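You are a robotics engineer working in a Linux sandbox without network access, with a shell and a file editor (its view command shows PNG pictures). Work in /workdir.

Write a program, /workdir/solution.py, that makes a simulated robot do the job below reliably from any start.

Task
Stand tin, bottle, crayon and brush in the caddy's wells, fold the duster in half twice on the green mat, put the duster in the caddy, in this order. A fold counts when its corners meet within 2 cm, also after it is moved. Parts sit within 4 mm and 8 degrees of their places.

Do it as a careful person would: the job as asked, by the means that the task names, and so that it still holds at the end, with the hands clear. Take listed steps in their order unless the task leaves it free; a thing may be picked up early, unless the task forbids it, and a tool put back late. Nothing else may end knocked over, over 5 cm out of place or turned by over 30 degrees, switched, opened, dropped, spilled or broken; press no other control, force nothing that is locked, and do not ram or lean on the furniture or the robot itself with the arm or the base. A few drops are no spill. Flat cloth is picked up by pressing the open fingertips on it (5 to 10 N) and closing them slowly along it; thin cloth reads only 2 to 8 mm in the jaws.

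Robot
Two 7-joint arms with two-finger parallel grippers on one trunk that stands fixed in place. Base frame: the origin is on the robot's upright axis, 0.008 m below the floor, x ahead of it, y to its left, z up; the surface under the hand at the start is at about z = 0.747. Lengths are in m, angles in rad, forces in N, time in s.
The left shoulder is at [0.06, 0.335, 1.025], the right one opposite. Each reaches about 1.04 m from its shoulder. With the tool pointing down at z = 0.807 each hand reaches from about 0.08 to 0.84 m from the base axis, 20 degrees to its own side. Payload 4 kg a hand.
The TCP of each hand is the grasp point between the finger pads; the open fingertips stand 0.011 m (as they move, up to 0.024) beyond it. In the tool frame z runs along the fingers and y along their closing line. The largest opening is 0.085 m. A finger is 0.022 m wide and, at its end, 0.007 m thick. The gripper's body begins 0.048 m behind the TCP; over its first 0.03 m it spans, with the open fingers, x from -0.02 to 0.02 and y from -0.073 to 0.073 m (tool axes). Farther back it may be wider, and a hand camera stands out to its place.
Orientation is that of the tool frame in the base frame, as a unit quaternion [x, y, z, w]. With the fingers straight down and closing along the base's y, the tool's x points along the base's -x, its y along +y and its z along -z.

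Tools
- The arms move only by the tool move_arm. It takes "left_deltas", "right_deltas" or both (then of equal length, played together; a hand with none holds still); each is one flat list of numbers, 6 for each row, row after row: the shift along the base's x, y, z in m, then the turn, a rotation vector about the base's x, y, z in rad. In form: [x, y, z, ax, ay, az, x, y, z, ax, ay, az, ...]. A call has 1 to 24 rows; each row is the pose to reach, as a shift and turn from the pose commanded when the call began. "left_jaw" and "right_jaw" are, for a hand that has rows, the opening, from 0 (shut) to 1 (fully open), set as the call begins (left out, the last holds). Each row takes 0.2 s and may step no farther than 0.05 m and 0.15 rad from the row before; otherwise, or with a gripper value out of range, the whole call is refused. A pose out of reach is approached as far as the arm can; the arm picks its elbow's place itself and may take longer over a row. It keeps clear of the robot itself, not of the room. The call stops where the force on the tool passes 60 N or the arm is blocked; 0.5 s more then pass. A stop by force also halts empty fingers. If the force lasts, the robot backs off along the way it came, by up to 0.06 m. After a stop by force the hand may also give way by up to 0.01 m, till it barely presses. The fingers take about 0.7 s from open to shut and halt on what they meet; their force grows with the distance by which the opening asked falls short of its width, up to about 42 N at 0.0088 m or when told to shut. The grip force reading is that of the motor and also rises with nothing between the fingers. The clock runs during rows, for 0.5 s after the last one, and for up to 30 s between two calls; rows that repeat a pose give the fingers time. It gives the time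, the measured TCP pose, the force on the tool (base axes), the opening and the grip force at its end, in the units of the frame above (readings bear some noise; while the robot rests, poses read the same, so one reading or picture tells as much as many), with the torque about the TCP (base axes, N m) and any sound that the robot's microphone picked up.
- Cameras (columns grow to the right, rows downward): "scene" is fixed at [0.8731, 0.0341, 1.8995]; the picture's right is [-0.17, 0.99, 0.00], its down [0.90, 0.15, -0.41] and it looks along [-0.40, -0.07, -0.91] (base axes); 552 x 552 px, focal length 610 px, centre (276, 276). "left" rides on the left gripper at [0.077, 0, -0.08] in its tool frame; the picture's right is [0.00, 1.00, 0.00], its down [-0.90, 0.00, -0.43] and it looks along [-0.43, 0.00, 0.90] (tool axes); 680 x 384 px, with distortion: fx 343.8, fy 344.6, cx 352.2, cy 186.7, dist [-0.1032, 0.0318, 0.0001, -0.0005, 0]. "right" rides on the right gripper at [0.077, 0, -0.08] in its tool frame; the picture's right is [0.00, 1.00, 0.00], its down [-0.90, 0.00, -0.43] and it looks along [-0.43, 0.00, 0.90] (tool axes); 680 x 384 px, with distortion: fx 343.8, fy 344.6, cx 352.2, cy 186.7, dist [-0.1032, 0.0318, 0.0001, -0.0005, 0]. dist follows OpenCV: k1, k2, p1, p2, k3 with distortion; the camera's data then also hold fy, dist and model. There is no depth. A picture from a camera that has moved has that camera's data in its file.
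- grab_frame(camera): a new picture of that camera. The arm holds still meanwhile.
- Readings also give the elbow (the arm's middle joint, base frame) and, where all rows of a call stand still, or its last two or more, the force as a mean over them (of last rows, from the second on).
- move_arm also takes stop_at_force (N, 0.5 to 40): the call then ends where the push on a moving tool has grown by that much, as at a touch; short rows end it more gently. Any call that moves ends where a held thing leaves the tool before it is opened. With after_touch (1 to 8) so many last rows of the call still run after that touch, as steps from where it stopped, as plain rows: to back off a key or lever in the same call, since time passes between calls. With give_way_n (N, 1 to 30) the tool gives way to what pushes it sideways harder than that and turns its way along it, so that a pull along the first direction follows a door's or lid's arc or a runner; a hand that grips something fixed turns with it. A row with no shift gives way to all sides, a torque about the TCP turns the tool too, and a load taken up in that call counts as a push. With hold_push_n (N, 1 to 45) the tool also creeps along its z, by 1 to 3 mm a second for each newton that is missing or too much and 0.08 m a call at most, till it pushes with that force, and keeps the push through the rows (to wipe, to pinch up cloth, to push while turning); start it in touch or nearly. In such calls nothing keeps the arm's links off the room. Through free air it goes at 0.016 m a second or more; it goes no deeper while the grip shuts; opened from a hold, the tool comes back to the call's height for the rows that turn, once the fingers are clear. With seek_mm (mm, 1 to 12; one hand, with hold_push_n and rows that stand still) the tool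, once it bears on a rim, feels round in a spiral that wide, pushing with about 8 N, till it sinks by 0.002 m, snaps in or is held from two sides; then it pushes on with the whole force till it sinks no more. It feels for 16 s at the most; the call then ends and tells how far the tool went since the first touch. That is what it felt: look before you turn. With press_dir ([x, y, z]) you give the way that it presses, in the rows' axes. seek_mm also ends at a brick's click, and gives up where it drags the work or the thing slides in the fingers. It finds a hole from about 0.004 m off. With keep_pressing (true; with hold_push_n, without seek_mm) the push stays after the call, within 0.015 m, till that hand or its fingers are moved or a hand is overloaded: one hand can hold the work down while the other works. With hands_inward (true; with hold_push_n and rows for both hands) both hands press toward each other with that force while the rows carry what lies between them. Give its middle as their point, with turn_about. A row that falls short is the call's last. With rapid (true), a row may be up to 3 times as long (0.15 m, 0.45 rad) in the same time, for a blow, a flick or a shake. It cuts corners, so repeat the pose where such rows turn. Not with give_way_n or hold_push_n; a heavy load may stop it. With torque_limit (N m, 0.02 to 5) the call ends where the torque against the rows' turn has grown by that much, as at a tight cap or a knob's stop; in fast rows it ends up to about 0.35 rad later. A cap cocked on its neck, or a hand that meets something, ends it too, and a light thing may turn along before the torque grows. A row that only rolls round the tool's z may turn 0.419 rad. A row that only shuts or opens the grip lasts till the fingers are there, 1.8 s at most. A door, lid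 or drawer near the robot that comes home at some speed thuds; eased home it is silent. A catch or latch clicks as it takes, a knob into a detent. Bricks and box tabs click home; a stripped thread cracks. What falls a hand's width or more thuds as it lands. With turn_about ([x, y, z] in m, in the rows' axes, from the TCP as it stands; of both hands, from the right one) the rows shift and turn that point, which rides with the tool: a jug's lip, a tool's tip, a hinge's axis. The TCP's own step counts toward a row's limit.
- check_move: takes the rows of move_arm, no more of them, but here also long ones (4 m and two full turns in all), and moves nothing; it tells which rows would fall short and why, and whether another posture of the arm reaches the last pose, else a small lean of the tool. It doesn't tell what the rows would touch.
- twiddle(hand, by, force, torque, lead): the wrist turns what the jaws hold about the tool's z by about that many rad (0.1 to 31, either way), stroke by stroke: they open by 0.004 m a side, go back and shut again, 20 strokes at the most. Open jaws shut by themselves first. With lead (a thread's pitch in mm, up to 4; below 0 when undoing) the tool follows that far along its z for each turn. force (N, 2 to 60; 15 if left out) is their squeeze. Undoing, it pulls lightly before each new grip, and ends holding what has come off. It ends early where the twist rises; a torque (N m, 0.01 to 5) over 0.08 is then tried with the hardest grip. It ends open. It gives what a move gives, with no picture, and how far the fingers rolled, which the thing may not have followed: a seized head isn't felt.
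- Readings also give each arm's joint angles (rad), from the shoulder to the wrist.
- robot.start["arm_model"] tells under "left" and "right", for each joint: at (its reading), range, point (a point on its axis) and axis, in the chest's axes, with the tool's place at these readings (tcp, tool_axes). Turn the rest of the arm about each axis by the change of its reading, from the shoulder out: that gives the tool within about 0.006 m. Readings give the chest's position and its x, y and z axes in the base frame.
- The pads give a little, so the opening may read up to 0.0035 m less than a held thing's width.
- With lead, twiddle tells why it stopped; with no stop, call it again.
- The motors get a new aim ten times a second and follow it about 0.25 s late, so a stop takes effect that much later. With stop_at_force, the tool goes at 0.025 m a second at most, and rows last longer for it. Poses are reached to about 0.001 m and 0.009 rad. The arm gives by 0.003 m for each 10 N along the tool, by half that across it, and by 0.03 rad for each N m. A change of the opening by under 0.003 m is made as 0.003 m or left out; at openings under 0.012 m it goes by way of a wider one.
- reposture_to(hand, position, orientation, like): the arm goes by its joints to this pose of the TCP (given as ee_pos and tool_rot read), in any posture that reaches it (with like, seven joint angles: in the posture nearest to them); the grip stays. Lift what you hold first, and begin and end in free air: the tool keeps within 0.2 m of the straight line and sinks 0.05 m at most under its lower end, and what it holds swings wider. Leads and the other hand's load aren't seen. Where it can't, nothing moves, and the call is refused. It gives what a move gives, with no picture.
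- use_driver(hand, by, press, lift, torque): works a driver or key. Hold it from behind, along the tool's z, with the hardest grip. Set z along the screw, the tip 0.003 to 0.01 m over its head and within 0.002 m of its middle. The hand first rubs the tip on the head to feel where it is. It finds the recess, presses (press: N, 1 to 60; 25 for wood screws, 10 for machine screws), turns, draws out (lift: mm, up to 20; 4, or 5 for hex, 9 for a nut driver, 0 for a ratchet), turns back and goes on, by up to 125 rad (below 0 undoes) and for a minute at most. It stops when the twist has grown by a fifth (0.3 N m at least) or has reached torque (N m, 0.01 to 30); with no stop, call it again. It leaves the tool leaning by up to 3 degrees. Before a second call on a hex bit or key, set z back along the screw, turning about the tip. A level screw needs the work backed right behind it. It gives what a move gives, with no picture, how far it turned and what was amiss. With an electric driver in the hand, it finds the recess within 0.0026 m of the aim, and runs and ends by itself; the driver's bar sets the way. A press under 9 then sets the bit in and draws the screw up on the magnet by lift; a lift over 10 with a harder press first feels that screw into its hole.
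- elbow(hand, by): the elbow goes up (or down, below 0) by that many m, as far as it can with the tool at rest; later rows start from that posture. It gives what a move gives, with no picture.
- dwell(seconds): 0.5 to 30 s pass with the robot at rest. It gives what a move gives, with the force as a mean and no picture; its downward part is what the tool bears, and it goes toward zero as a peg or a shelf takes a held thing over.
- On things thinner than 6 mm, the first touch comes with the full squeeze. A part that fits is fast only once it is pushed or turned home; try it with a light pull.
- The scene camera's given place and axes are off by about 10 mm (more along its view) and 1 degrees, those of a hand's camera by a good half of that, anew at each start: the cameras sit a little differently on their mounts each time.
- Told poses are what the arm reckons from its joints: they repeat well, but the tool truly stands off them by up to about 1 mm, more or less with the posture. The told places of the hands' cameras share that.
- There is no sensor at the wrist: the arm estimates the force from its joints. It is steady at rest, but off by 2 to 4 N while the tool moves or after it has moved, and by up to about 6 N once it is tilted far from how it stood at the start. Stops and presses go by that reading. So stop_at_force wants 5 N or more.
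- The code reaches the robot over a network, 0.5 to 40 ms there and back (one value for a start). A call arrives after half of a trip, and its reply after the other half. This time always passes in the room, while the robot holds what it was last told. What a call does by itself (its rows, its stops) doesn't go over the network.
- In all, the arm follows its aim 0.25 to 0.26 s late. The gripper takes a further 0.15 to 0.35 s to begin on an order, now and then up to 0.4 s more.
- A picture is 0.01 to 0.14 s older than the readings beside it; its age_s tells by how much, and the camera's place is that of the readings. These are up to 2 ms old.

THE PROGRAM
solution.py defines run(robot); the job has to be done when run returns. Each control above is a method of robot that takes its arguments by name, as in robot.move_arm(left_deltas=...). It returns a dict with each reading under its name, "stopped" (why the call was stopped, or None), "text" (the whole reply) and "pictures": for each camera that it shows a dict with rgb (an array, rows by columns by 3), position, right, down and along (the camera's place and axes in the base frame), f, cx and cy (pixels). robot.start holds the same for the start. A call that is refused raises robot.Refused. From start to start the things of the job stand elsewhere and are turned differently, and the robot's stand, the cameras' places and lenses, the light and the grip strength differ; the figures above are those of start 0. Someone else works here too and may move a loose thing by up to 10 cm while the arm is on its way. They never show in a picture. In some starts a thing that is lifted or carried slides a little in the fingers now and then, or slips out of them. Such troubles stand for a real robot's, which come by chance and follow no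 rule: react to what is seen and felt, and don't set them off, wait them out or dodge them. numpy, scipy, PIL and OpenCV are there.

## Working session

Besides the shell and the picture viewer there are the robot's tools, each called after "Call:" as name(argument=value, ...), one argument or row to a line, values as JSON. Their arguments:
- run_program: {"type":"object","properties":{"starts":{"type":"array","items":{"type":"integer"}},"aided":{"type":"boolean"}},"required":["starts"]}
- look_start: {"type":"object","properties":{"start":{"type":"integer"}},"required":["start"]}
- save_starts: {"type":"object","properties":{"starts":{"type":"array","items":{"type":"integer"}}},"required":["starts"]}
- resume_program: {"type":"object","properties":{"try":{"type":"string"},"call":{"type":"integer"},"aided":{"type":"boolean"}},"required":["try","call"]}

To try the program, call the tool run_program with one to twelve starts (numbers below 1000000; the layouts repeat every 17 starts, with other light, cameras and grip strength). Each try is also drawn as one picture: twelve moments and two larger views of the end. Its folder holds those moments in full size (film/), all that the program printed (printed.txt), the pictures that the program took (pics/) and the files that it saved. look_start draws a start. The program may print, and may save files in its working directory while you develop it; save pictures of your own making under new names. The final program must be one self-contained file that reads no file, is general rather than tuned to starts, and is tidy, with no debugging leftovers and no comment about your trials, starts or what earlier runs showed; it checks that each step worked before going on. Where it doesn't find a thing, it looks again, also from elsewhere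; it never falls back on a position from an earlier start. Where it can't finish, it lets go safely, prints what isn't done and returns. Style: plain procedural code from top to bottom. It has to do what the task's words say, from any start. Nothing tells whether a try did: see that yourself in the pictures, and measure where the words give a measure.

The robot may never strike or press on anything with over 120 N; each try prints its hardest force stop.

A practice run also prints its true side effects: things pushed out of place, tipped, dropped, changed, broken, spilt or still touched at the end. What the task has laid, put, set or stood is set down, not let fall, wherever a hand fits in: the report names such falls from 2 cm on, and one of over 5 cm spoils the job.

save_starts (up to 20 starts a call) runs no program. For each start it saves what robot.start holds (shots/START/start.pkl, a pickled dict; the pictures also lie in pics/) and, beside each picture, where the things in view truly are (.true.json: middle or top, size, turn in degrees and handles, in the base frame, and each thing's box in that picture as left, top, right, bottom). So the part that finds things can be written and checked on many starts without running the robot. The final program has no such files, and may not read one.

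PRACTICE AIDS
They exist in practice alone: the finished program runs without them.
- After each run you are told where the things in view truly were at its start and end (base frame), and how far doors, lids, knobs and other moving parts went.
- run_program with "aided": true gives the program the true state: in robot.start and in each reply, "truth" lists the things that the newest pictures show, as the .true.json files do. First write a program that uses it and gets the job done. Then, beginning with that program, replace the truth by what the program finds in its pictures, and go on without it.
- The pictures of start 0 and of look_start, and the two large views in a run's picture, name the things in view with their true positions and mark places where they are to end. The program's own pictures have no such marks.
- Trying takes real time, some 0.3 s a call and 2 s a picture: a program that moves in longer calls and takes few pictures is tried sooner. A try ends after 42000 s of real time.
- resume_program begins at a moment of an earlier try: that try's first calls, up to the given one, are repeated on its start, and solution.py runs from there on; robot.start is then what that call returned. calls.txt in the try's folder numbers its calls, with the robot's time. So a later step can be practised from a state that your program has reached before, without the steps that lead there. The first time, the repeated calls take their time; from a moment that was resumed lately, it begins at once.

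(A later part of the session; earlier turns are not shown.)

```bash
cd /workdir && cat dev/f_cloth.py dev/x_dbg.py dev/y8.py dev/y2.py dev/z_run.py dev/rp.py
```

```text
# ---------------------------------------------------------------- handling cloth

def tip_pose(spot, height, axes, width=0.0):
    """The tool pose whose fingertips are over the spot, their lowest edge at this height."""
    dip = np.abs(axes[2, :2]) @ [0.011, 0.007 + width / 2]
    return at_height(spot, height + dip) - tip_reach(width) * axes[:, 2], axes


def reaching_pose(hand, spot, height, axes, width=0.0):
    """As tip_pose, the tool leaning as far as the arm needs."""
    leaned = [outward(hand, spot, lean) @ axes for lean in sorted(np.arange(-10, 20) * 0.05, key=abs)]
    poses = [tip_pose(spot, height, each, width) for each in leaned]
    return next((pose for pose in poses if in_reach(hand, *pose) and in_reach(hand, pose[0] + 0.03 * UP, pose[1])), poses[0])


def standing(hands, by=0.0):
    return {hand: [(tool_pose(hand)[0] + by, tool_pose(hand)[1])] for hand in hands}


def hands_for(first, second):
    """The hands that reach these two places without crossing."""
    return HANDS if bearing(first + [0.2, 0, 0]) > bearing(second + [0.2, 0, 0]) else HANDS[::-1]


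def level_pose(hand, spot, height, yaw):
    """A tool pose with this yaw that has both fingertips equally high over the spot, or None."""
    poses = [tip_pose(spot, height, tool_axes(yaw, lean)) for lean in sorted(np.arange(-12, 13) * 0.05, key=abs)]
    return next((pose for pose in poses if in_reach(hand, *pose) and in_reach(hand, pose[0] + 0.04 * UP, pose[1])), None)


def pinch_axes(hand, spot, ridge, spin=0.0, width=PINCH, either_way=True):
    """Tool axes that pinch a ridge with this bearing at the spot, with wrist room to turn it by `spin`; or None."""
    points, choices = obstacles(None), []
    for yaw in [ridge, ridge + np.pi][:1 + either_way]:
        twist = wrap(yaw - bearing(spot - SHOULDER[hand]))
        twist = max(abs(twist), abs(twist + spin))
        pose = level_pose(hand, spot, 0.0, yaw)
        if pose and clearance(*pose, width, points) > 0.004:
            choices.append((0.1 * twist + 3 * max(twist - 2.2, 0) + 0.2 * SENSE[hand] * pose[1][1, 0], pose[1]))
    return min(choices, key=lambda choice: choice[0], default=(0, None))[1]


def fingertips(hand):
    place, axes = tool_pose(hand)
    return place + tip_reach(0) * axes[:, 2]


def holds_cloth(hand):
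    return 0.0012 < opening(hand) < 0.02


def pinch(grips, width=PINCH):
    """Press the open fingertips down at each hand's (spot, axes), close them along the cloth and lift a little.

    Tells whether the hands hold the cloth."""
    for height, speed in ((0.03, 0.15), (0.0045, 0.05)):
        if not move(speed=speed, jaws=dict.fromkeys(grips, width),
                    **{hand: [tip_pose(spot, height + 2 * ground(spot), axes, width)] for hand, (spot, axes) in grips.items()}):
            return False
    places = {hand: tool_pose(hand)[0] for hand in grips}
    for step in [width] + list(np.arange(width - 0.008, 0.012, -0.008)) + [0.0]:
        move(wait=5 if step in (width, 0.0) else 1, jaws=dict.fromkeys(grips, step), **dict(PRESS, hold_push_n=10 if width > 0.06 else 7),
             **{hand: [(np.r_[places[hand][:2], tool_pose(hand)[0][2]], grips[hand][1])] for hand in grips})
    move(speed=0.05, wait=1, **standing(grips, 0.018 * UP))
    print('   pinched', {hand: (grips[hand][0][:2].round(3).tolist(), opening(hand)) for hand in grips})  # DBG
    return all(map(holds_cloth, grips))


def release(hands, stroke=np.zeros(3)):
    """Open the fingers a little, stroke the ridge that they held down along `stroke`, and lift them off the cloth."""
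    move(jaws=dict.fromkeys(hands, 0.016), wait=4, **standing(hands, 0.003 * UP))
    move(speed=0.08, **{hand: [reaching_pose(hand, fingertips(hand) + part * stroke, height, tool_pose(hand)[1], 0.016)
                               for part, height in ((0.3, 0.008), (1, 0.008), (1, 0.05))] for hand in hands})


def unpinch(hands, floor=0.0, mode='P44', out=None):
    """Press the pinched cloth down and open the fingers along it, which draws the pinched ridge flat."""
    press, width = mode[0] == 'P', PINCH if mode == 'P44' else 0.022
    poses = {hand: level_pose(hand, fingertips(hand), floor + 0.004 - 0.003 * (not press), split_turn(tool_pose(hand)[1])[0]) for hand in hands}
    if all(poses.values()) and move(speed=0.05, **{hand: [pose] for hand, pose in poses.items()}):
        if press:
            move(wait=3, **PRESS, **standing(hands))
        move(wait=4, jaws=dict.fromkeys(hands, width), **(PRESS if press else {}), **standing(hands))
        move(speed=0.1, **standing(hands, 0.04 * UP))
        if mode == 'T':
            move(wait=3, jaws=dict.fromkeys(hands, 0.004), **standing(hands, -0.012 * out))
            move(speed=0.05, **standing(hands, -0.03 * UP))
            move(speed=0.04, **standing(hands, 0.02 * out - 0.008 * UP))
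            move(wait=3, **PRESS, **standing(hands))
            move(speed=0.1, **standing(hands, 0.04 * UP))
            move(wait=1, jaws=dict.fromkeys(hands, 0.044), **standing(hands))
    else:
        release(hands)


def take_cloth(ridges, spin, width=PINCH, either_way=True):
    """Pinch up a ridge at each hand's (spot, bearing), with wrist room to turn it by `spin`. Tells whether the hands hold it."""
    grips = {hand: (spot, pinch_axes(hand, spot, ridge, spin, width, either_way)) for hand, (spot, ridge) in ridges.items()}
    if any(axes is None for _, axes in grips.values()):
        print('   no axes', ridges)  # DBG
        return False
    poses = {hand: reaching_pose(hand, spot, 0.11, axes) for hand, (spot, axes) in grips.items()}
    if len(poses) > 1:
        travel_both(poses, width)
    for hand, pose in poses.items():
        if not is_at(hand, *pose) and not travel(hand, *pose, width):
            return False
    return pinch(grips, width)


def carry_cloth(hands, steps, slack=0.0, **options):
    """Carry the pinched cloth through steps of (middle of the grips, height, turn from now, swing). Tells whether the hands held.

    Hands that are close together lean apart."""
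    middle = np.mean([fingertips(hand) for hand in hands], 0)
    paths = {hand: [] for hand in hands}
    for hand in hands:
        for centre, height, spin, swing in steps:
            arm = turn(spin * UP) @ (fingertips(hand) - middle) * [1, 1, 0]
            apart = 0.3 * (np.linalg.norm(arm) < 0.08) * np.cross(UP, unit(arm))
            axes = turn(swing + apart) @ tool_axes(split_turn(tool_pose(hand)[1])[0] + spin)
            paths[hand].append(reaching_pose(hand, centre + arm - slack / 2 * unit(arm), height, axes))
    return move(**paths, **options) and all(map(holds_cloth, hands))


def hang_up(hands, spin, place, height, slack=0.0):
    """Lift the pinched cloth to this height over the place, turning it by `spin`. Tells whether the hands held."""
    middle = np.mean([fingertips(hand) for hand in hands], 0)
    steps = [(middle + part * (place - middle), height, part * spin, 0.0) for part in np.linspace(0, 1, 5)]
    return carry_cloth(hands, steps, slack, speed=0.14, wait=4)


def lay_out(hands, spin, end, direction, length, roll=0.0, floor=0.0, slack=0.0, over=0.0):
    """Lift the pinched cloth till this length of it hangs, turn it by `spin`, and draw it down along `direction`.

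    The middle of the grips comes down at `end`, with the fingertips pointing back by `roll`. Tells whether they held."""
    drops = [(end - back * direction, floor + height, 0.0, rolled * roll * np.cross(UP, direction)) for back, height, rolled in (
        (length + 0.08, length + 0.025, 0), (length + 0.06, length + 0.005, 0), (length, length - 0.02, 0),
        (length / 2, length / 2, 0.5), (0.015, 0.025, 0.9), (0, 0.01, 1))]
    return hang_up(hands, spin, drops[0][0], drops[0][1] + over, slack) and carry_cloth(hands, drops, speed=0.1, wait=1)


def touch_pose(hand, spot, height):
    """The tool pose that has the shut fingertips at this height over the spot, with the camera on the hand's own side."""
    return reaching_pose(hand, spot, height, tool_axes(S["work"][2] - SENSE[hand] * np.pi / 2))


def drag(ways):
    """Press the shut fingertips on the cloth and draw it over the mat; `ways` has a start and an end for each hand."""
    starts = {hand: [touch_pose(hand, way[0], height) for height in (0.05, 0.02, 0.01, 0.004)] for hand, way in ways.items()}
    if move(speed=0.15, jaws=dict.fromkeys(ways, 0.0), **starts):
        move(wait=3, **PRESS, **standing(ways))
        move(speed=0.06, **PRESS, **{hand: [touch_pose(hand, way[1], 0.0015)] for hand, way in ways.items()})
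    move(speed=0.12, **standing(ways, 0.045 * UP))


import pickle, time, sys
PICS = []
NAMES = {'tin': 'wax tin', 'bottle': 'oil bottle', 'crayon': 'filler crayon', 'brush': 'buffing brush'}
np.set_printoptions(suppress=True, linewidth=200)
def keep(view, reply):
    f = sys._getframe(2); tags = []
    while f is not None and len(tags) < 3: tags.append(f.f_code.co_name); f = f.f_back
    PICS.append(dict(view, truth=reply.get('truth'), tag='<'.join(tags), t=S['now']['time'], S={k: (dict(v) if isinstance(v, dict) else v) for k, v in S.items() if k not in ('robot', 'now', 'truth', 'oc')}))
    for t in reply.get('truth') or []:
        S.setdefault('truth', {})[t['name'] + ('' if 'centre' in t else ' top')] = t
def tr(name, key=None):
    t = S.get('truth', {}).get(NAMES.get(name, name))
    if t is None: return np.nan if key else ''
    return np.array(t[key]) if key else ' '.join(str(t[k]) for k in ('centre', 'yaw', 'tilt', 'own_corners', 'lies_open') if k in t)
def save():
    pickle.dump(PICS, open('pics.pkl', 'wb'))
def say(tag, h):
    n = S['now']
    extra = [l for l in n['text'].split('\n') if not l.startswith(('left_', 'right_', 'time', 'chest', 'left joints', 'right joints'))]
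    print(tag, n['time'], h, n[h + '_ee_pos'], 'F', n[h + '_ft_force'], 'w', n[h + '_gripper_width'], 'gf', n[h + '_gripper_force'], 'q', np.round(n[h + '_joint angles'], 1).tolist(), [e[:150] for e in extra] or '')
_print = print
LOG = open('log.txt', 'w')
def print(*a):
    _print('%3d' % len(PICS), *a, file=LOG, flush=True)

MOVES = open('moves.txt', 'w')
def trace(paths):
    n = S['now']
    for h in paths: _print(len(PICS), n['time'], h, n[h + '_ee_pos'], np.round(n[h + '_joint angles'], 1).tolist(), n[h + '_ft_force'], n[h + '_gripper_width'], file=MOVES, flush=True)

def ortho(views, centre, half, n=360):
    g = level_grid(centre, half, 2 * half / n, 0.001)[:n, :n][::-1, ::-1]
    num = den = 0
    for k, v in enumerate(views):
        px = project(v, g); w = (sample(unhidden(v), px) + 1e-3) * sample(np.ones(v['rgb'].shape[:2]), px) * (1 if k == 0 else 1e-2)
        num = num + sample(v['rgb'], px) * w[..., None]; den = den + w[..., None]
    a = np.ascontiguousarray((num / np.maximum(den, 1e-9)).astype(np.uint8))
    return a, lambda p: (int((centre[1] + half - p[1]) / (2 * half) * n - .5), int((centre[0] + half - p[0]) / (2 * half) * n - .5))
def sketch(s, centre, half):
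    if half > .3 and len(s['line']): centre = (s['line'].max(0) + s['line'].min(0)) / 2; half = max(.13, np.ptp(s['line'], axis=0).max() / 2 + .03)
    a, px = ortho(s['views'], centre, half)
    for p in s['line'][::2]: cv2.circle(a, px(p), 0, (0, 255, 255))
    for c in s['corners']: cv2.circle(a, px(c['tip']), 3, (255, 0, 0)); cv2.putText(a, '%d' % (100 * c['rating']), px(c['tip']), 0, .45, (255, 255, 255))
    oc = tr('duster', 'own_corners')
    if np.ndim(oc):
        for p in oc: cv2.drawMarker(a, px(p), (0, 0, 255), cv2.MARKER_CROSS, 7)
        for c in s['corners']:
            if c['rating'] > .08: print('      corner', c['tip'][:2].round(3), 'r %.2f' % c['rating'], np.round(c['info'], 1), np.round(c['lengths'], 2), 'd %.0f' % (1000 * np.linalg.norm(oc - c['tip'], axis=1).min()))
    print('  duster area %.4f' % s['area'], tr('duster'))
    cv2.putText(a, str(len(PICS)), (3, 14), 0, .5, (255, 255, 255))
    cv2.imwrite('d%03d.png' % len(PICS), a[..., ::-1])
def peek():
    a = look('scene')['rgb']; a = cv2.resize(a[60:500, 80:520], (360, 360), interpolation=cv2.INTER_AREA)
    print('  peek', [opening(h) for h in HANDS], tr('duster'))
    cv2.putText(a, str(len(PICS)), (3, 14), 0, .5, (255, 255, 255)); cv2.imwrite('d%03d.png' % len(PICS), a[..., ::-1])
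def resume(robot):
    import glob
    d = min((pickle.load(open(f, 'rb')) for f in glob.glob('/workdir/dev/rp/*.pkl')), key=lambda d: abs(d['t'] - robot.start['time']) / 100 + np.linalg.norm(d['p'] - robot.start['left_ee_pos']))
    S.clear(); S.update(d['S']); S.update(robot=robot, now=robot.start); S.setdefault('grip', {})
def snap(hand, p, half=0.06):
    v = look(hand); c = project(v, p); r = int(half * v['f'] / np.linalg.norm(p - v['position']))
    a = cv2.getRectSubPix(v['rgb'], (2 * r, 2 * r), (float(c[0]), float(c[1]))); a = cv2.resize(a, (360, 360), interpolation=cv2.INTER_CUBIC)
    cv2.putText(a, str(len(PICS)), (3, 14), 0, .5, (255, 255, 255)); cv2.imwrite('d%03d.png' % len(PICS), a[..., ::-1])
def gaps():
    c = tr('duster', 'own_corners')
    if not np.ndim(c): return ''
    return 'gaps %s z %s' % ([int(1000 * np.linalg.norm(c[i] - c[j])) for i, j in ((0, 1), (2, 3), (1, 2), (3, 0), (0, 2), (1, 3))], (1000 * (c[:, 2] - S['table'])).round())
def mm(a): return np.round(1000 * np.array(a)).astype(int)
def peek():
    v = look('scene'); p = tr('duster', 'centre'); c = project(v, p); r = int(0.22 * v['f'] / np.linalg.norm(p - v['position']))
    a = cv2.getRectSubPix(v['rgb'], (2 * r, 2 * r), (float(c[0]), float(c[1]))); a = cv2.resize(a, (360, 360), interpolation=cv2.INTER_CUBIC)
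    print('  peek', [opening(h) for h in HANDS], gaps())
    cv2.putText(a, str(len(PICS)), (3, 14), 0, .5, (255, 255, 255)); cv2.imwrite('d%03d.png' % len(PICS), a[..., ::-1])
def own(out):
    c = tr('duster', 'own_corners')
    return mm(local([*c.mean(0)[:2], bearing(out)], c)).tolist() if np.ndim(c) else ''
def turn_number():
    import os
    k = len(os.listdir('/workdir/dev/count')); open('/workdir/dev/count/%d' % k, 'w'); return k


def run(robot):
    resume(robot)
    try:
        centre = at_height(S["work"], 0)
        sight = see_duster(centre)
        middle, crease, size = bounds(sight, -heading(bearing(centre + [0.2, 0, 0])))
        S['v'] = dict(short=0.0, stroke=0.012, inset=0.014, width=0.056)
        S['v'].update([dict(), dict()][turn_number()])
        stow_duster(sight, crease)
    except Exception as e:
        import traceback; traceback.print_exc(file=LOG)
    finally:
        save()


def run(robot):
    resume(robot)
    try:
        S['v'] = dict(short=0.004, stroke=0.012, stow='N')
        tips = spread_duster(at_height(S["work"], 0))
        half = fold_once(tips)
        quarter = half and fold_again(*half)
        if quarter:
            stow_duster(*quarter)
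    except Exception as e:
        import traceback; traceback.print_exc(file=LOG)
        print('FAILED', e); _print('FAILED', e)
    finally:
        save()


def run(robot):
    S.clear()
    S.update(robot=robot, now=robot.start, table=TABLE_GUESS, poses={}, grip={},
             mount={camera: np.zeros(6) for camera in HANDS + ("scene",)})
    try:
        learn_bench()
        for name in THINGS:
            stand_thing(name)
        choose_workplace()
        print('CLOTH', S["work"].round(3))
        tips = spread_duster(S["heap"].mean(0) if len(S["heap"]) else at_height(S["work"], 0))
        print('FLAT', S["now"]["time"])
        half = fold_once(tips)
        quarter = half and fold_again(*half)
        if quarter:
            check_caddy([0, 0, CADDY_TOP])
            stow_duster(*quarter)
    except RuntimeError as e:
        print('FAILED', e); _print('FAILED', e)
    finally:
        save()
import sys,pickle
for a in sys.argv[1:]:
    R,n=a.split(':'); n=int(n)
    P=pickle.load(open('/workdir/runs/%s/pics.pkl'%R,'rb'))[n-1]
    l=[l for l in open('/workdir/runs/%s/calls.txt'%R) if 'grab_frame' in l]
    N=len(pickle.load(open('/workdir/runs/%s/pics.pkl'%R,'rb')))
    pickle.dump(dict(S=P['S'],t=P['t'],p=P['hands']['left'][0]),open('/workdir/dev/rp/%s_%d.pkl'%(R,n),'wb'))
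    print(R,n,P['t'],l[n-1+len(l)-N].strip()[:50])
```

```bash
cd /workdir && cat dev/g_spread.py dev/e_sight.py
```

```text
# ---------------------------------------------------------------- spreading the duster

def see_closely(hand, spot):
    """The duster's outline round a spot, from above it."""
    yaw = S["work"][2] - SENSE[hand] * np.pi / 2
    travel(hand, *touch_pose(hand, spot - 0.02 * heading(yaw), 0.16), JAW)
    return read_duster([look(hand)], spot, 0.14)


def corner_toward(sight, out):
    """The corner at which the outline reaches farthest along `out`, or None where it ends blunt."""
    farthest = (sight["line"] @ out).max(initial=-1)
    pointed = [corner for corner in sight["corners"] if corner["pointed"] and corner["tip"] @ out > farthest - 0.008 and corner["inward"] @ out < -0.85]
    return max(pointed, key=lambda corner: corner["rating"], default=None)


def blunt_end(sight, out):
    """The middle of the fold at which the outline ends along `out`, and the depth of the flap that such a fold hides."""
    line = sight["line"]
    end = line[line @ out > (line @ out).max() - 0.01]
    return end.mean(0), max(np.ptp(end @ np.cross(UP, out)) / 2 - 0.005, 0.005)


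def untuck(hand, near, depth, out):
    """Roll out a corner that is tucked under, by drawing the cloth back over it and out again."""
    depth = np.clip(depth, 0.015, 0.06)
    behind, way = near - (depth + 0.022) * out, (2 * depth + 0.035) * out
    print('   untuck', hand, near.round(3), round(depth, 3))  # DBG
    travel(hand, *touch_pose(hand, behind, 0.11), 0.0)
    drag({hand: (behind, behind - way)})
    drag({hand: (near - 0.018 * out - way, near - 0.016 * out)})


def uncurl(hand, near, depth, out):
    """Stroke a corner that stands up down, and stiffen it with a pinch along its middle."""
    tip = near + depth * out
    axes = pinch_axes(hand, tip - 0.032 * out, bearing(out))
    print('   uncurl', hand, near.round(3), round(depth, 3))  # DBG
    if axes is not None and travel(hand, *reaching_pose(hand, near - 0.045 * out, 0.11, axes), 0.0):
        move(speed=0.15, **{hand: [tip_pose(near - 0.045 * out, 0.012, axes)]})
        move(speed=0.05, **{hand: [tip_pose(spot, height, axes) for spot, height in (
            (near - 0.02 * out, 0.007), (tip - 0.012 * out, 0.004), (tip - 0.012 * out, 0.03))]})
        pinch({hand: (tip - 0.032 * out, axes)})
        unpinch([hand])


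def hang_by_corner(corner):
    """Lift the duster by a corner and lay it across the workplace, so that the opposite corner trails. Gives that corner, or None."""
    work = S["work"]
    direction, end = heading(work[2] + 0.8), placed(work, [0.18, 0.16, 0])
    park("right")
    close = [each for each in see_closely("left", corner["tip"])["corners"] if np.linalg.norm(each["tip"] - corner["tip"]) < 0.035]
    if not close:
        return None
    corner = min(close, key=lambda each: np.linalg.norm(each["tip"] - corner["tip"]))
    ridge, inset = bearing(-corner["inward"]), 0.02 if corner["rating"] > 0.15 else 0.032
    spin, length = wrap(bearing(direction) - ridge), np.sqrt(2) * SIDE - inset - 0.008
    if not take_cloth({"left": (corner["tip"] + inset * corner["inward"], ridge)}, spin, PINCH if corner["rating"] > 0.2 else 0.052):
        return None
    spin = np.clip(wrist_yaw("left") + spin, -2.8, 1.5) - wrist_yaw("left")
    if not lay_out(["left"], spin, end, direction, length):
        return None
    peek()  # DBG
    near = end - length * direction
    for attempt in range(3):
        sight = see_closely("right", near)
        opposite = corner_toward(sight, -direction)
        if opposite or attempt == 2 or sight["area"] < 0.003:
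            print('   kite', opposite and mm([np.linalg.norm(opposite["tip"] - end), opposite["rating"], *opposite["lengths"]]))  # DBG
            return opposite if opposite and np.linalg.norm(opposite["tip"] - end) > length - 0.035 - 0.035 * (opposite["rating"] > 0.3) else None
        near, depth = blunt_end(sight, -direction)
        untuck("right", near, depth, -direction)


def stretch(opposite):
    """With one corner in the left hand, take the hem by the opposite corner and lay the duster down between them."""
    work = S["work"]
    side = int(opposite["lengths"][0] < min(0.09, opposite["lengths"][1]))
    hem = opposite["sides"][side]
    across = unit(opposite["inward"] - (opposite["inward"] @ hem) * hem)
    spot = opposite["tip"] + np.clip(opposite["lengths"][side] - 0.01, 0.05, 0.08) * hem + 0.022 * across
    spin = wrap(work[2] + np.pi / 2 - bearing(fingertips("left") - spot))
    if take_cloth({"right": (spot, bearing(hem))}, spin):
        lay_out(HANDS, spin, placed(work, [0.14, 0, 0]), heading(work[2]), 0.74 * SIDE, slack=0.014)


def likely_hems(sight, used):
    """The duster's straight edges, first those that most look like a whole hem; the one that faces `used` is where it was last held.

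    Each is given as its direction and two ridges to take it by: on the tip of a corner, else just inside the edge."""
    hems = []
    for ends in straight_edges(sight):
        along, ridges = unit(ends[1] - ends[0]), []
        out = np.cross(along, UP)
        likeness = np.linalg.norm(ends[1] - ends[0]) - 0.15 * (out @ used > 0.9)
        for end, inward in zip(ends, (along, -along)):
            corner = max((each for each in sight["corners"] if np.linalg.norm(each["tip"] - end) < 0.015),
                         key=lambda each: each["rating"], default=dict(rating=0.0))
            likeness += 0.15 * np.sqrt(corner["rating"])
            if corner["rating"] > 0.15:
                ridges.append((corner["tip"] + 0.016 * corner["inward"], bearing(-corner["inward"])))
            else:
                ridges.append((end + 0.045 * inward - 0.028 * out, bearing(along)))
        hems.append((likeness, along, ridges))
    hems.sort(key=lambda hem: -hem[0])
    return [hem[1:] for hem in hems if hem[0] > 0.28]


def hem_grips(hem):
    """The ridges by which each hand takes this hem, the spin that lays it across the robot and the way it then faces; or None."""
    along, (first, second) = hem
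    ridges = dict(zip(hands_for(first[0], second[0]), (first, second)))
    spin = wrap(S["work"][2] + np.pi / 2 - bearing(ridges["left"][0] - ridges["right"][0]))
    if all(pinch_axes(hand, *ridge, spin) is not None for hand, ridge in ridges.items()):
        return ridges, spin, turn(spin * UP) @ np.cross(along, UP)
    return None


def fetch_duster(sight):
    """Lift the duster by any place at which the fingers have room, and lay it on the workplace."""
    spots = level_grid(sight["line"].mean(0), 0.2, 0.015, 0).reshape(-1, 3)
    border = sight["line"][:, :2].astype(np.float32)
    inside = np.array([cv2.pointPolygonTest(border, (float(x), float(y)), True) for x, y, _ in spots])
    for spot in spots[np.argsort(-inside)[:np.sum(inside > 0.012)]]:
        for hand in sorted(HANDS, key=lambda each: np.linalg.norm(spot - SHOULDER[each])):
            for ridge in bearing(spot - SHOULDER[hand]) + np.array([0, 0.8, -0.8]):
                if ground(spot) < CADDY_TOP and pinch_axes(hand, spot, ridge) is not None:
                    print('   fetch', hand)  # DBG
                    park(other_hand(hand))
                    if take_cloth({hand: (spot, ridge)}, 0.0):
                        direction = heading(S["work"][2] + 0.8)
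                        lay_out([hand], 0.0, at_height(S["work"], 0) + 0.19 * direction, direction, 0.28, over=0.14)
                    return


def lay_anew(sight, used, idle, turn_over):
    """Hang the duster up and lay it out again: by a hem if one shows, else by two opposite corners, else by any place.

    `idle` counts the layings that have not opened it further. Gives the way the held edge faces."""
    work = S["work"]
    plan = next(filter(None, map(hem_grips, likely_hems(sight, used))), None) if idle % 3 < 2 else None
    if ground(sight["line"]).any() or not sight["corners"] or idle % 5 == 4:
        fetch_duster(sight)
        used = heading(work[2] + 0.8)
    elif plan:
        ridges, spin, used = plan
        used = -used if turn_over else used
        print('   by hem', 'over' * int(turn_over))  # DBG
        if take_cloth(ridges, spin):
            lay_out(HANDS, spin, at_height(work, 0) + (SIDE / 2 - 0.02) * used, used, SIDE - 0.03, slack=0.01)
    else:
        opposite = hang_by_corner(max(sight["corners"], key=lambda corner: np.sqrt(corner["rating"]) - corner["tip"] @ used))
        used = heading(work[2] + (0.0 if opposite else 0.8))
        if opposite:
            stretch(opposite)
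    put_down()
    return used


def put_down():
    """Lay what the hands still hold of the duster on the workplace, and let go."""
    holding = [hand for hand in HANDS if holds_cloth(hand)]
    height = max((fingertips(hand)[2] - S["table"] for hand in holding), default=0.0)
    if height > 0.035:
        if len(holding) == 1:
            park(other_hand(holding[0]))
        spots = {hand: local(S["work"], fingertips(hand)) for hand in holding}
        middle = np.mean(list(spots.values()), 0)
        way = 1.0 if middle[0] < 0 else -1.0
        move(speed=0.12, **{hand: [reaching_pose(hand, placed(S["work"], spots[hand] - middle + [way * ahead, 0, 0]), level,
                                                 tool_axes(bearing(tool_pose(hand)[1][:, 0])))
                                   for ahead, level in ((-0.45 * height, height), (0.45 * height, 0.012))] for hand in holding})
    if holding:
        unpinch(holding)


def diagonals(sight):
    """The four directions in which the corners of a nearly open duster should point, anticlockwise."""
    angle = np.radians(cv2.minAreaRect((1000 * sight["line"][:, :2]).astype(np.float32))[2])
    return [heading(angle + np.pi / 4 + quarter * np.pi / 2) for quarter in range(4)]


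def dog_ear(sight, out):
    """For the corner of the nearly open duster that should point along `out`: where it is folded, how deep, and the way it unfolds."""
    line = sight["line"]
    line = line[np.linalg.norm(line - line[np.argmax(line @ out)], axis=1) < 0.12]
    frame = [0, 0, bearing(out) - np.pi / 4]
    square = placed(frame, local(frame, line).max(0))
    gaps = np.linalg.norm(line - square, axis=1)
    near = line[gaps < gaps.min() + 0.004].mean(0)
    return near, gaps.min(), unit((square - near) * [1, 1, 0] + 0.01 * out)


def pull_flat(ways):
    """Draw two opposite corners apart, each from a start to an end."""
    ways = dict(zip(hands_for(ways[0][0], ways[1][0]), ways))
    travel_both({hand: touch_pose(hand, ways[hand][0], 0.12) for hand in HANDS}, 0.0)
    drag(ways)


def spread_duster(centre):
    """Get the duster to lie open and flat on the mat. Gives its four corners, anticlockwise."""
    used, largest, idle, shares = np.zeros(3), 0.0, 0, []
    for round_ in range(40):
        sight = see_duster(centre)
        centre, outs, share = sight["line"].mean(0), diagonals(sight), sight["area"] / SIDE ** 2
        corners = [corner_toward(sight, out) for out in outs]
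        ears = [dog_ear(sight, out) for out in outs]
        tips = np.array([corner["tip"] if corner else near + depth * out for corner, (near, depth, out) in zip(corners, ears)])
        heights = [end_height(sight["views"], ear[0], out) for ear, out in zip(ears, outs)]
        sides = np.linalg.norm(tips - np.roll(tips, 1, 0), axis=1)
        spans = np.linalg.norm(tips[:2] - tips[2:], axis=1)
        lenience = 0.0003 * np.clip(round_ - 8, 0, 15)
        curls = [k for k in range(4) if heights[k] > 0.008 + lenience]
        tucks = [k for k in range(4) if not corners[k] and ears[k][1] > 0.01 and k not in curls]
        nearly = share > 0.8 and max(ear[1] for ear in ears) < 0.06 and sight["clear"].all()
        print('ROUND', round_, S["now"]["time"], 'area %.2f' % share, ''.join(str(int(bool(c))) for c in corners), 'h', mm(heights), 'depth', mm([e[1] for e in ears]), mm(sides), mm(spans))  # DBG
        if nearly and not curls + tucks and share > 0.96 - 4 * lenience and sides.min() > SIDE - 0.007 - lenience and np.ptp(spans) < 0.008 + lenience:
            return tips
        shares.append(share)
        if not nearly or len(shares) > 2 and share < max(shares[:-2]) + 0.01 and (tucks or len(shares) > 4 or share < 0.96):
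            idle, largest = (0, share) if share > min(largest + 0.03, 0.8) else (idle + 1, share if idle % 3 == 2 else largest)
            used = lay_anew(sight, used, idle, turn_over=nearly and bool(tucks))
            centre, shares = at_height(S["work"], 0), []
        elif curls + tucks and len(shares) % 2 == 0:
            for k in curls + tucks:
                hand = min(hands_for(tips[k], centre), key=lambda each: k in curls and pinch_axes(each, tips[k] - 0.02 * outs[k], bearing(outs[k])) is None)
                park(other_hand(hand))
                (uncurl if k in curls else untuck)(hand, *ears[k])
        else:
            ways = [(near - 0.65 * depth * unfold if k in tucks else tips[k] - 0.021 * outs[k], tips.mean(0) + (SIDE / np.sqrt(2) - 0.019) * outs[k])
                    for k, (near, depth, unfold) in enumerate(ears)]
            for first in np.argsort(spans):
                pull_flat(ways[first::2])
    raise RuntimeError("the duster would not lie flat")


# ---------------------------------------------------------------- seeing the duster

def choose_workplace():
    """The frame of the square on which the duster is spread: on the mat, clear of the caddy and before the robot."""
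    rim = local(S["mat"], placed(S["caddy"], outline(*CADDY_HALF, 0, 0, 0.01)[0]))
    ahead = max(-MAT_HALF[0] + 0.045 + SIDE / 2, local(S["mat"], [0.52, 0.05, 0])[0])
    aside = np.clip(local(S["mat"], [0.5, 0.02, 0])[1], rim[:, 1].max() + 0.06 + SIDE / 2, MAT_HALF[1] - 0.04 - SIDE / 2)
    S["work"] = np.r_[placed(S["mat"], [ahead, aside, 0])[:2], S["mat"][2]]


def duster_outline(views, centre, half):
    """The duster's outline as points 2 mm apart, anticlockwise, and for each whether the mat shows beside it."""
    grid = level_grid(centre, half, 0.001, 0.001)
    cloth, seen = True, False
    for view in views:
        pixels = project(view, grid)
        shows = sample(unhidden(view), pixels) > 0.99
        cloth, seen = cloth & ((sample(colours(view)["cloth"], pixels) > 0.6) | ~shows), seen | shows
    seen &= (np.abs(local(S["mat"], grid)[..., :2]) < MAT_HALF - 0.004).all(-1)
    patch = largest_patch(cv2.morphologyEx((cloth & seen).astype(np.uint8), cv2.MORPH_OPEN, np.ones((3, 3))))
    if patch.sum() < 800:
        return np.zeros((0, 3)), np.zeros(0, bool)
    column, row = max(cv2.findContours(patch.astype(np.uint8), cv2.RETR_EXTERNAL, cv2.CHAIN_APPROX_NONE)[0], key=len)[:, 0].T
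    line = ndimage.gaussian_filter1d(grid[row, column], 1.5, axis=0, mode="wrap")
    run = np.cumsum(np.linalg.norm(line - np.roll(line, 1, 0), axis=1))
    picks = np.searchsorted(run, np.arange(0, run[-1], 0.002))
    return line[picks], cv2.erode(seen.astype(np.uint8), np.ones((5, 5)), borderValue=0)[row, column][picks] > 0


def fit_line(points):
    """A point on the line through these points, its direction along them and how far they stray from it."""
    middle = points.mean(0)
    along = np.linalg.svd(points - middle, full_matrices=False)[2][0]
    along = along * np.sign(along @ (points[-1] - points[0]))
    return middle, along, np.cross(points - middle, along)[:, 2].std()


def find_corners(views, line, clear):
    """The pointed places of an outline, each with its tip, its two sides and how much it looks like a flat corner (0 to 1)."""
    if len(line) < 50:
        return []
    back, ahead = unit(np.roll(line, 12, 0) - line), unit(np.roll(line, -12, 0) - line)
    angles = np.arctan2(np.cross(ahead, back)[:, 2], (ahead * back).sum(1)) % (2 * np.pi)
    corners = []
    for i in np.flatnonzero((angles < 2.45) & (angles == ndimage.minimum_filter1d(angles, 21, mode="wrap")) & clear):
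        arms = [np.take(line, i + way * np.arange(3, min(160, len(line) // 2)), axis=0, mode="wrap") for way in (1, -1)]
        (first, along, stray), (second, other, other_stray) = [fit_line(arm[:17]) for arm in arms]
        angle = np.arctan2(np.cross(along, other)[2], along @ other)
        tip = first + along * np.cross(second - first, other)[2] / max(np.sin(angle), 0.1)
        blunt = np.linalg.norm(tip - line[i])
        tip = tip if blunt < 0.008 else line[i]
        lengths = [next((0.002 * n for n in range(10, len(arm), 3) if fit_line(arm[:n])[2] > 0.0007 + 0.000012 * n), 0.002 * len(arm)) for arm in arms]
        wedge = tip + np.array([a * along + b * other for a in np.arange(0.005, 0.055, 0.0025) for b in np.arange(0.005, 0.06 - a, 0.0025)])
        shades = [sample(cv2.GaussianBlur(contrast_image(view), (0, 0), 1.0), project(view, wedge)) for view in views
                  if sample(unhidden(view), project(view, wedge)).min() > 0.99]
        uneven = np.mean([np.linalg.norm(shade.std(0)) for shade in shades]) if shades else 3.0
        height = max(end_height(views, tip, -unit(3 * a + b)) for a, b in ((along, other), (other, along)))
        doubt = np.sum(np.square([(angle - np.pi / 2) / 0.15, max(stray, other_stray) / 0.0012, blunt / 0.008, uneven / 4, height / 0.007]))
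        corners.append(dict(tip=tip, index=i, sides=(along, other), lengths=lengths, angle=angle, inward=unit(along + other), rating=1 / (1 + doubt),
                            pointed=1.05 < angle < 1.85 and blunt < 0.006))
        corners[-1]["info"] = (np.degrees(angle), 1000 * max(stray, other_stray), 1000 * blunt, uneven, 1000 * height)  # DBG
    return corners


def straight_edges(sight):
    """The long straight stretches of the outline, as (first end, second end) anticlockwise."""
    line = sight["line"]
    for first in range(0, len(line), 3):
        for count in range(min(164, len(line) // 2), 84, -4):
            picks = (first + np.arange(count)) % len(line)
            middle, along, _ = fit_line(line[picks])
            if np.abs(np.cross(line[picks] - middle, along)[:, 2]).max() < 0.006 and sight["clear"][picks].all():
                yield tuple(middle + along * ((line[end] - middle) @ along) for end in picks[[0, -1]])
                break


def end_height(views, end, out):
    """How high the duster stands where it ends along `out`, from how differently the two cameras see that end."""
    grid = level_grid(end, 0.04, 0.0005, 0.001)
    reaches, slopes = [], []
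    for view in views:
        camera = camera_pose(view)[0]
        patch = largest_patch(sample(colours(view)["cloth"], project(view, grid)) > 0.6)
        reaches.append((grid[patch] @ out).max(initial=end @ out))
        slopes.append((end - camera) @ out / (camera[2] - S["table"]))
    return (reaches[0] - reaches[-1]) * (slopes[0] - slopes[-1]) / max((slopes[0] - slopes[-1]) ** 2, 0.1)


def read_duster(views, centre, half):
    line, clear = duster_outline(views, centre, half)
    area = np.cross(line, np.roll(line, -1, 0))[:, 2].sum() / 2
    sight = dict(views=views, line=line, clear=clear, area=area, corners=find_corners(views, line, clear))
    sketch(sight, centre, half)  # DBG
    return sight


def overlook(hand, centre):
    """The pose from which the hand's camera looks down on this place from the hand's own side."""
    yaw = S["work"][2] - SENSE[hand] * np.pi / 2
    place = at_height(centre, 0.35) + 0.14 * heading(yaw)
    return place, reaching(hand, place, tool_axes(yaw))


def see_duster(centre):
    """Look down on the duster from both sides, with both hands empty."""
    for _ in range(3):
        travel_both({hand: overlook(hand, centre) for hand in HANDS}, JAW)
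        sight = read_duster([look(hand) for hand in HANDS], centre, 0.36)
        if sight["area"] > 0.008 and np.linalg.norm((sight["line"].mean(0) - centre)[:2]) < 0.13:
            S["heap"] = np.zeros((0, 3))
            return sight
        if sight["area"] <= 0.008:
            note_duster(survey("left"))
        centre = (sight["line"] if sight["area"] > 0.008 else np.vstack([S["heap"], centre])).mean(0)
    raise RuntimeError("the duster was not found")
```

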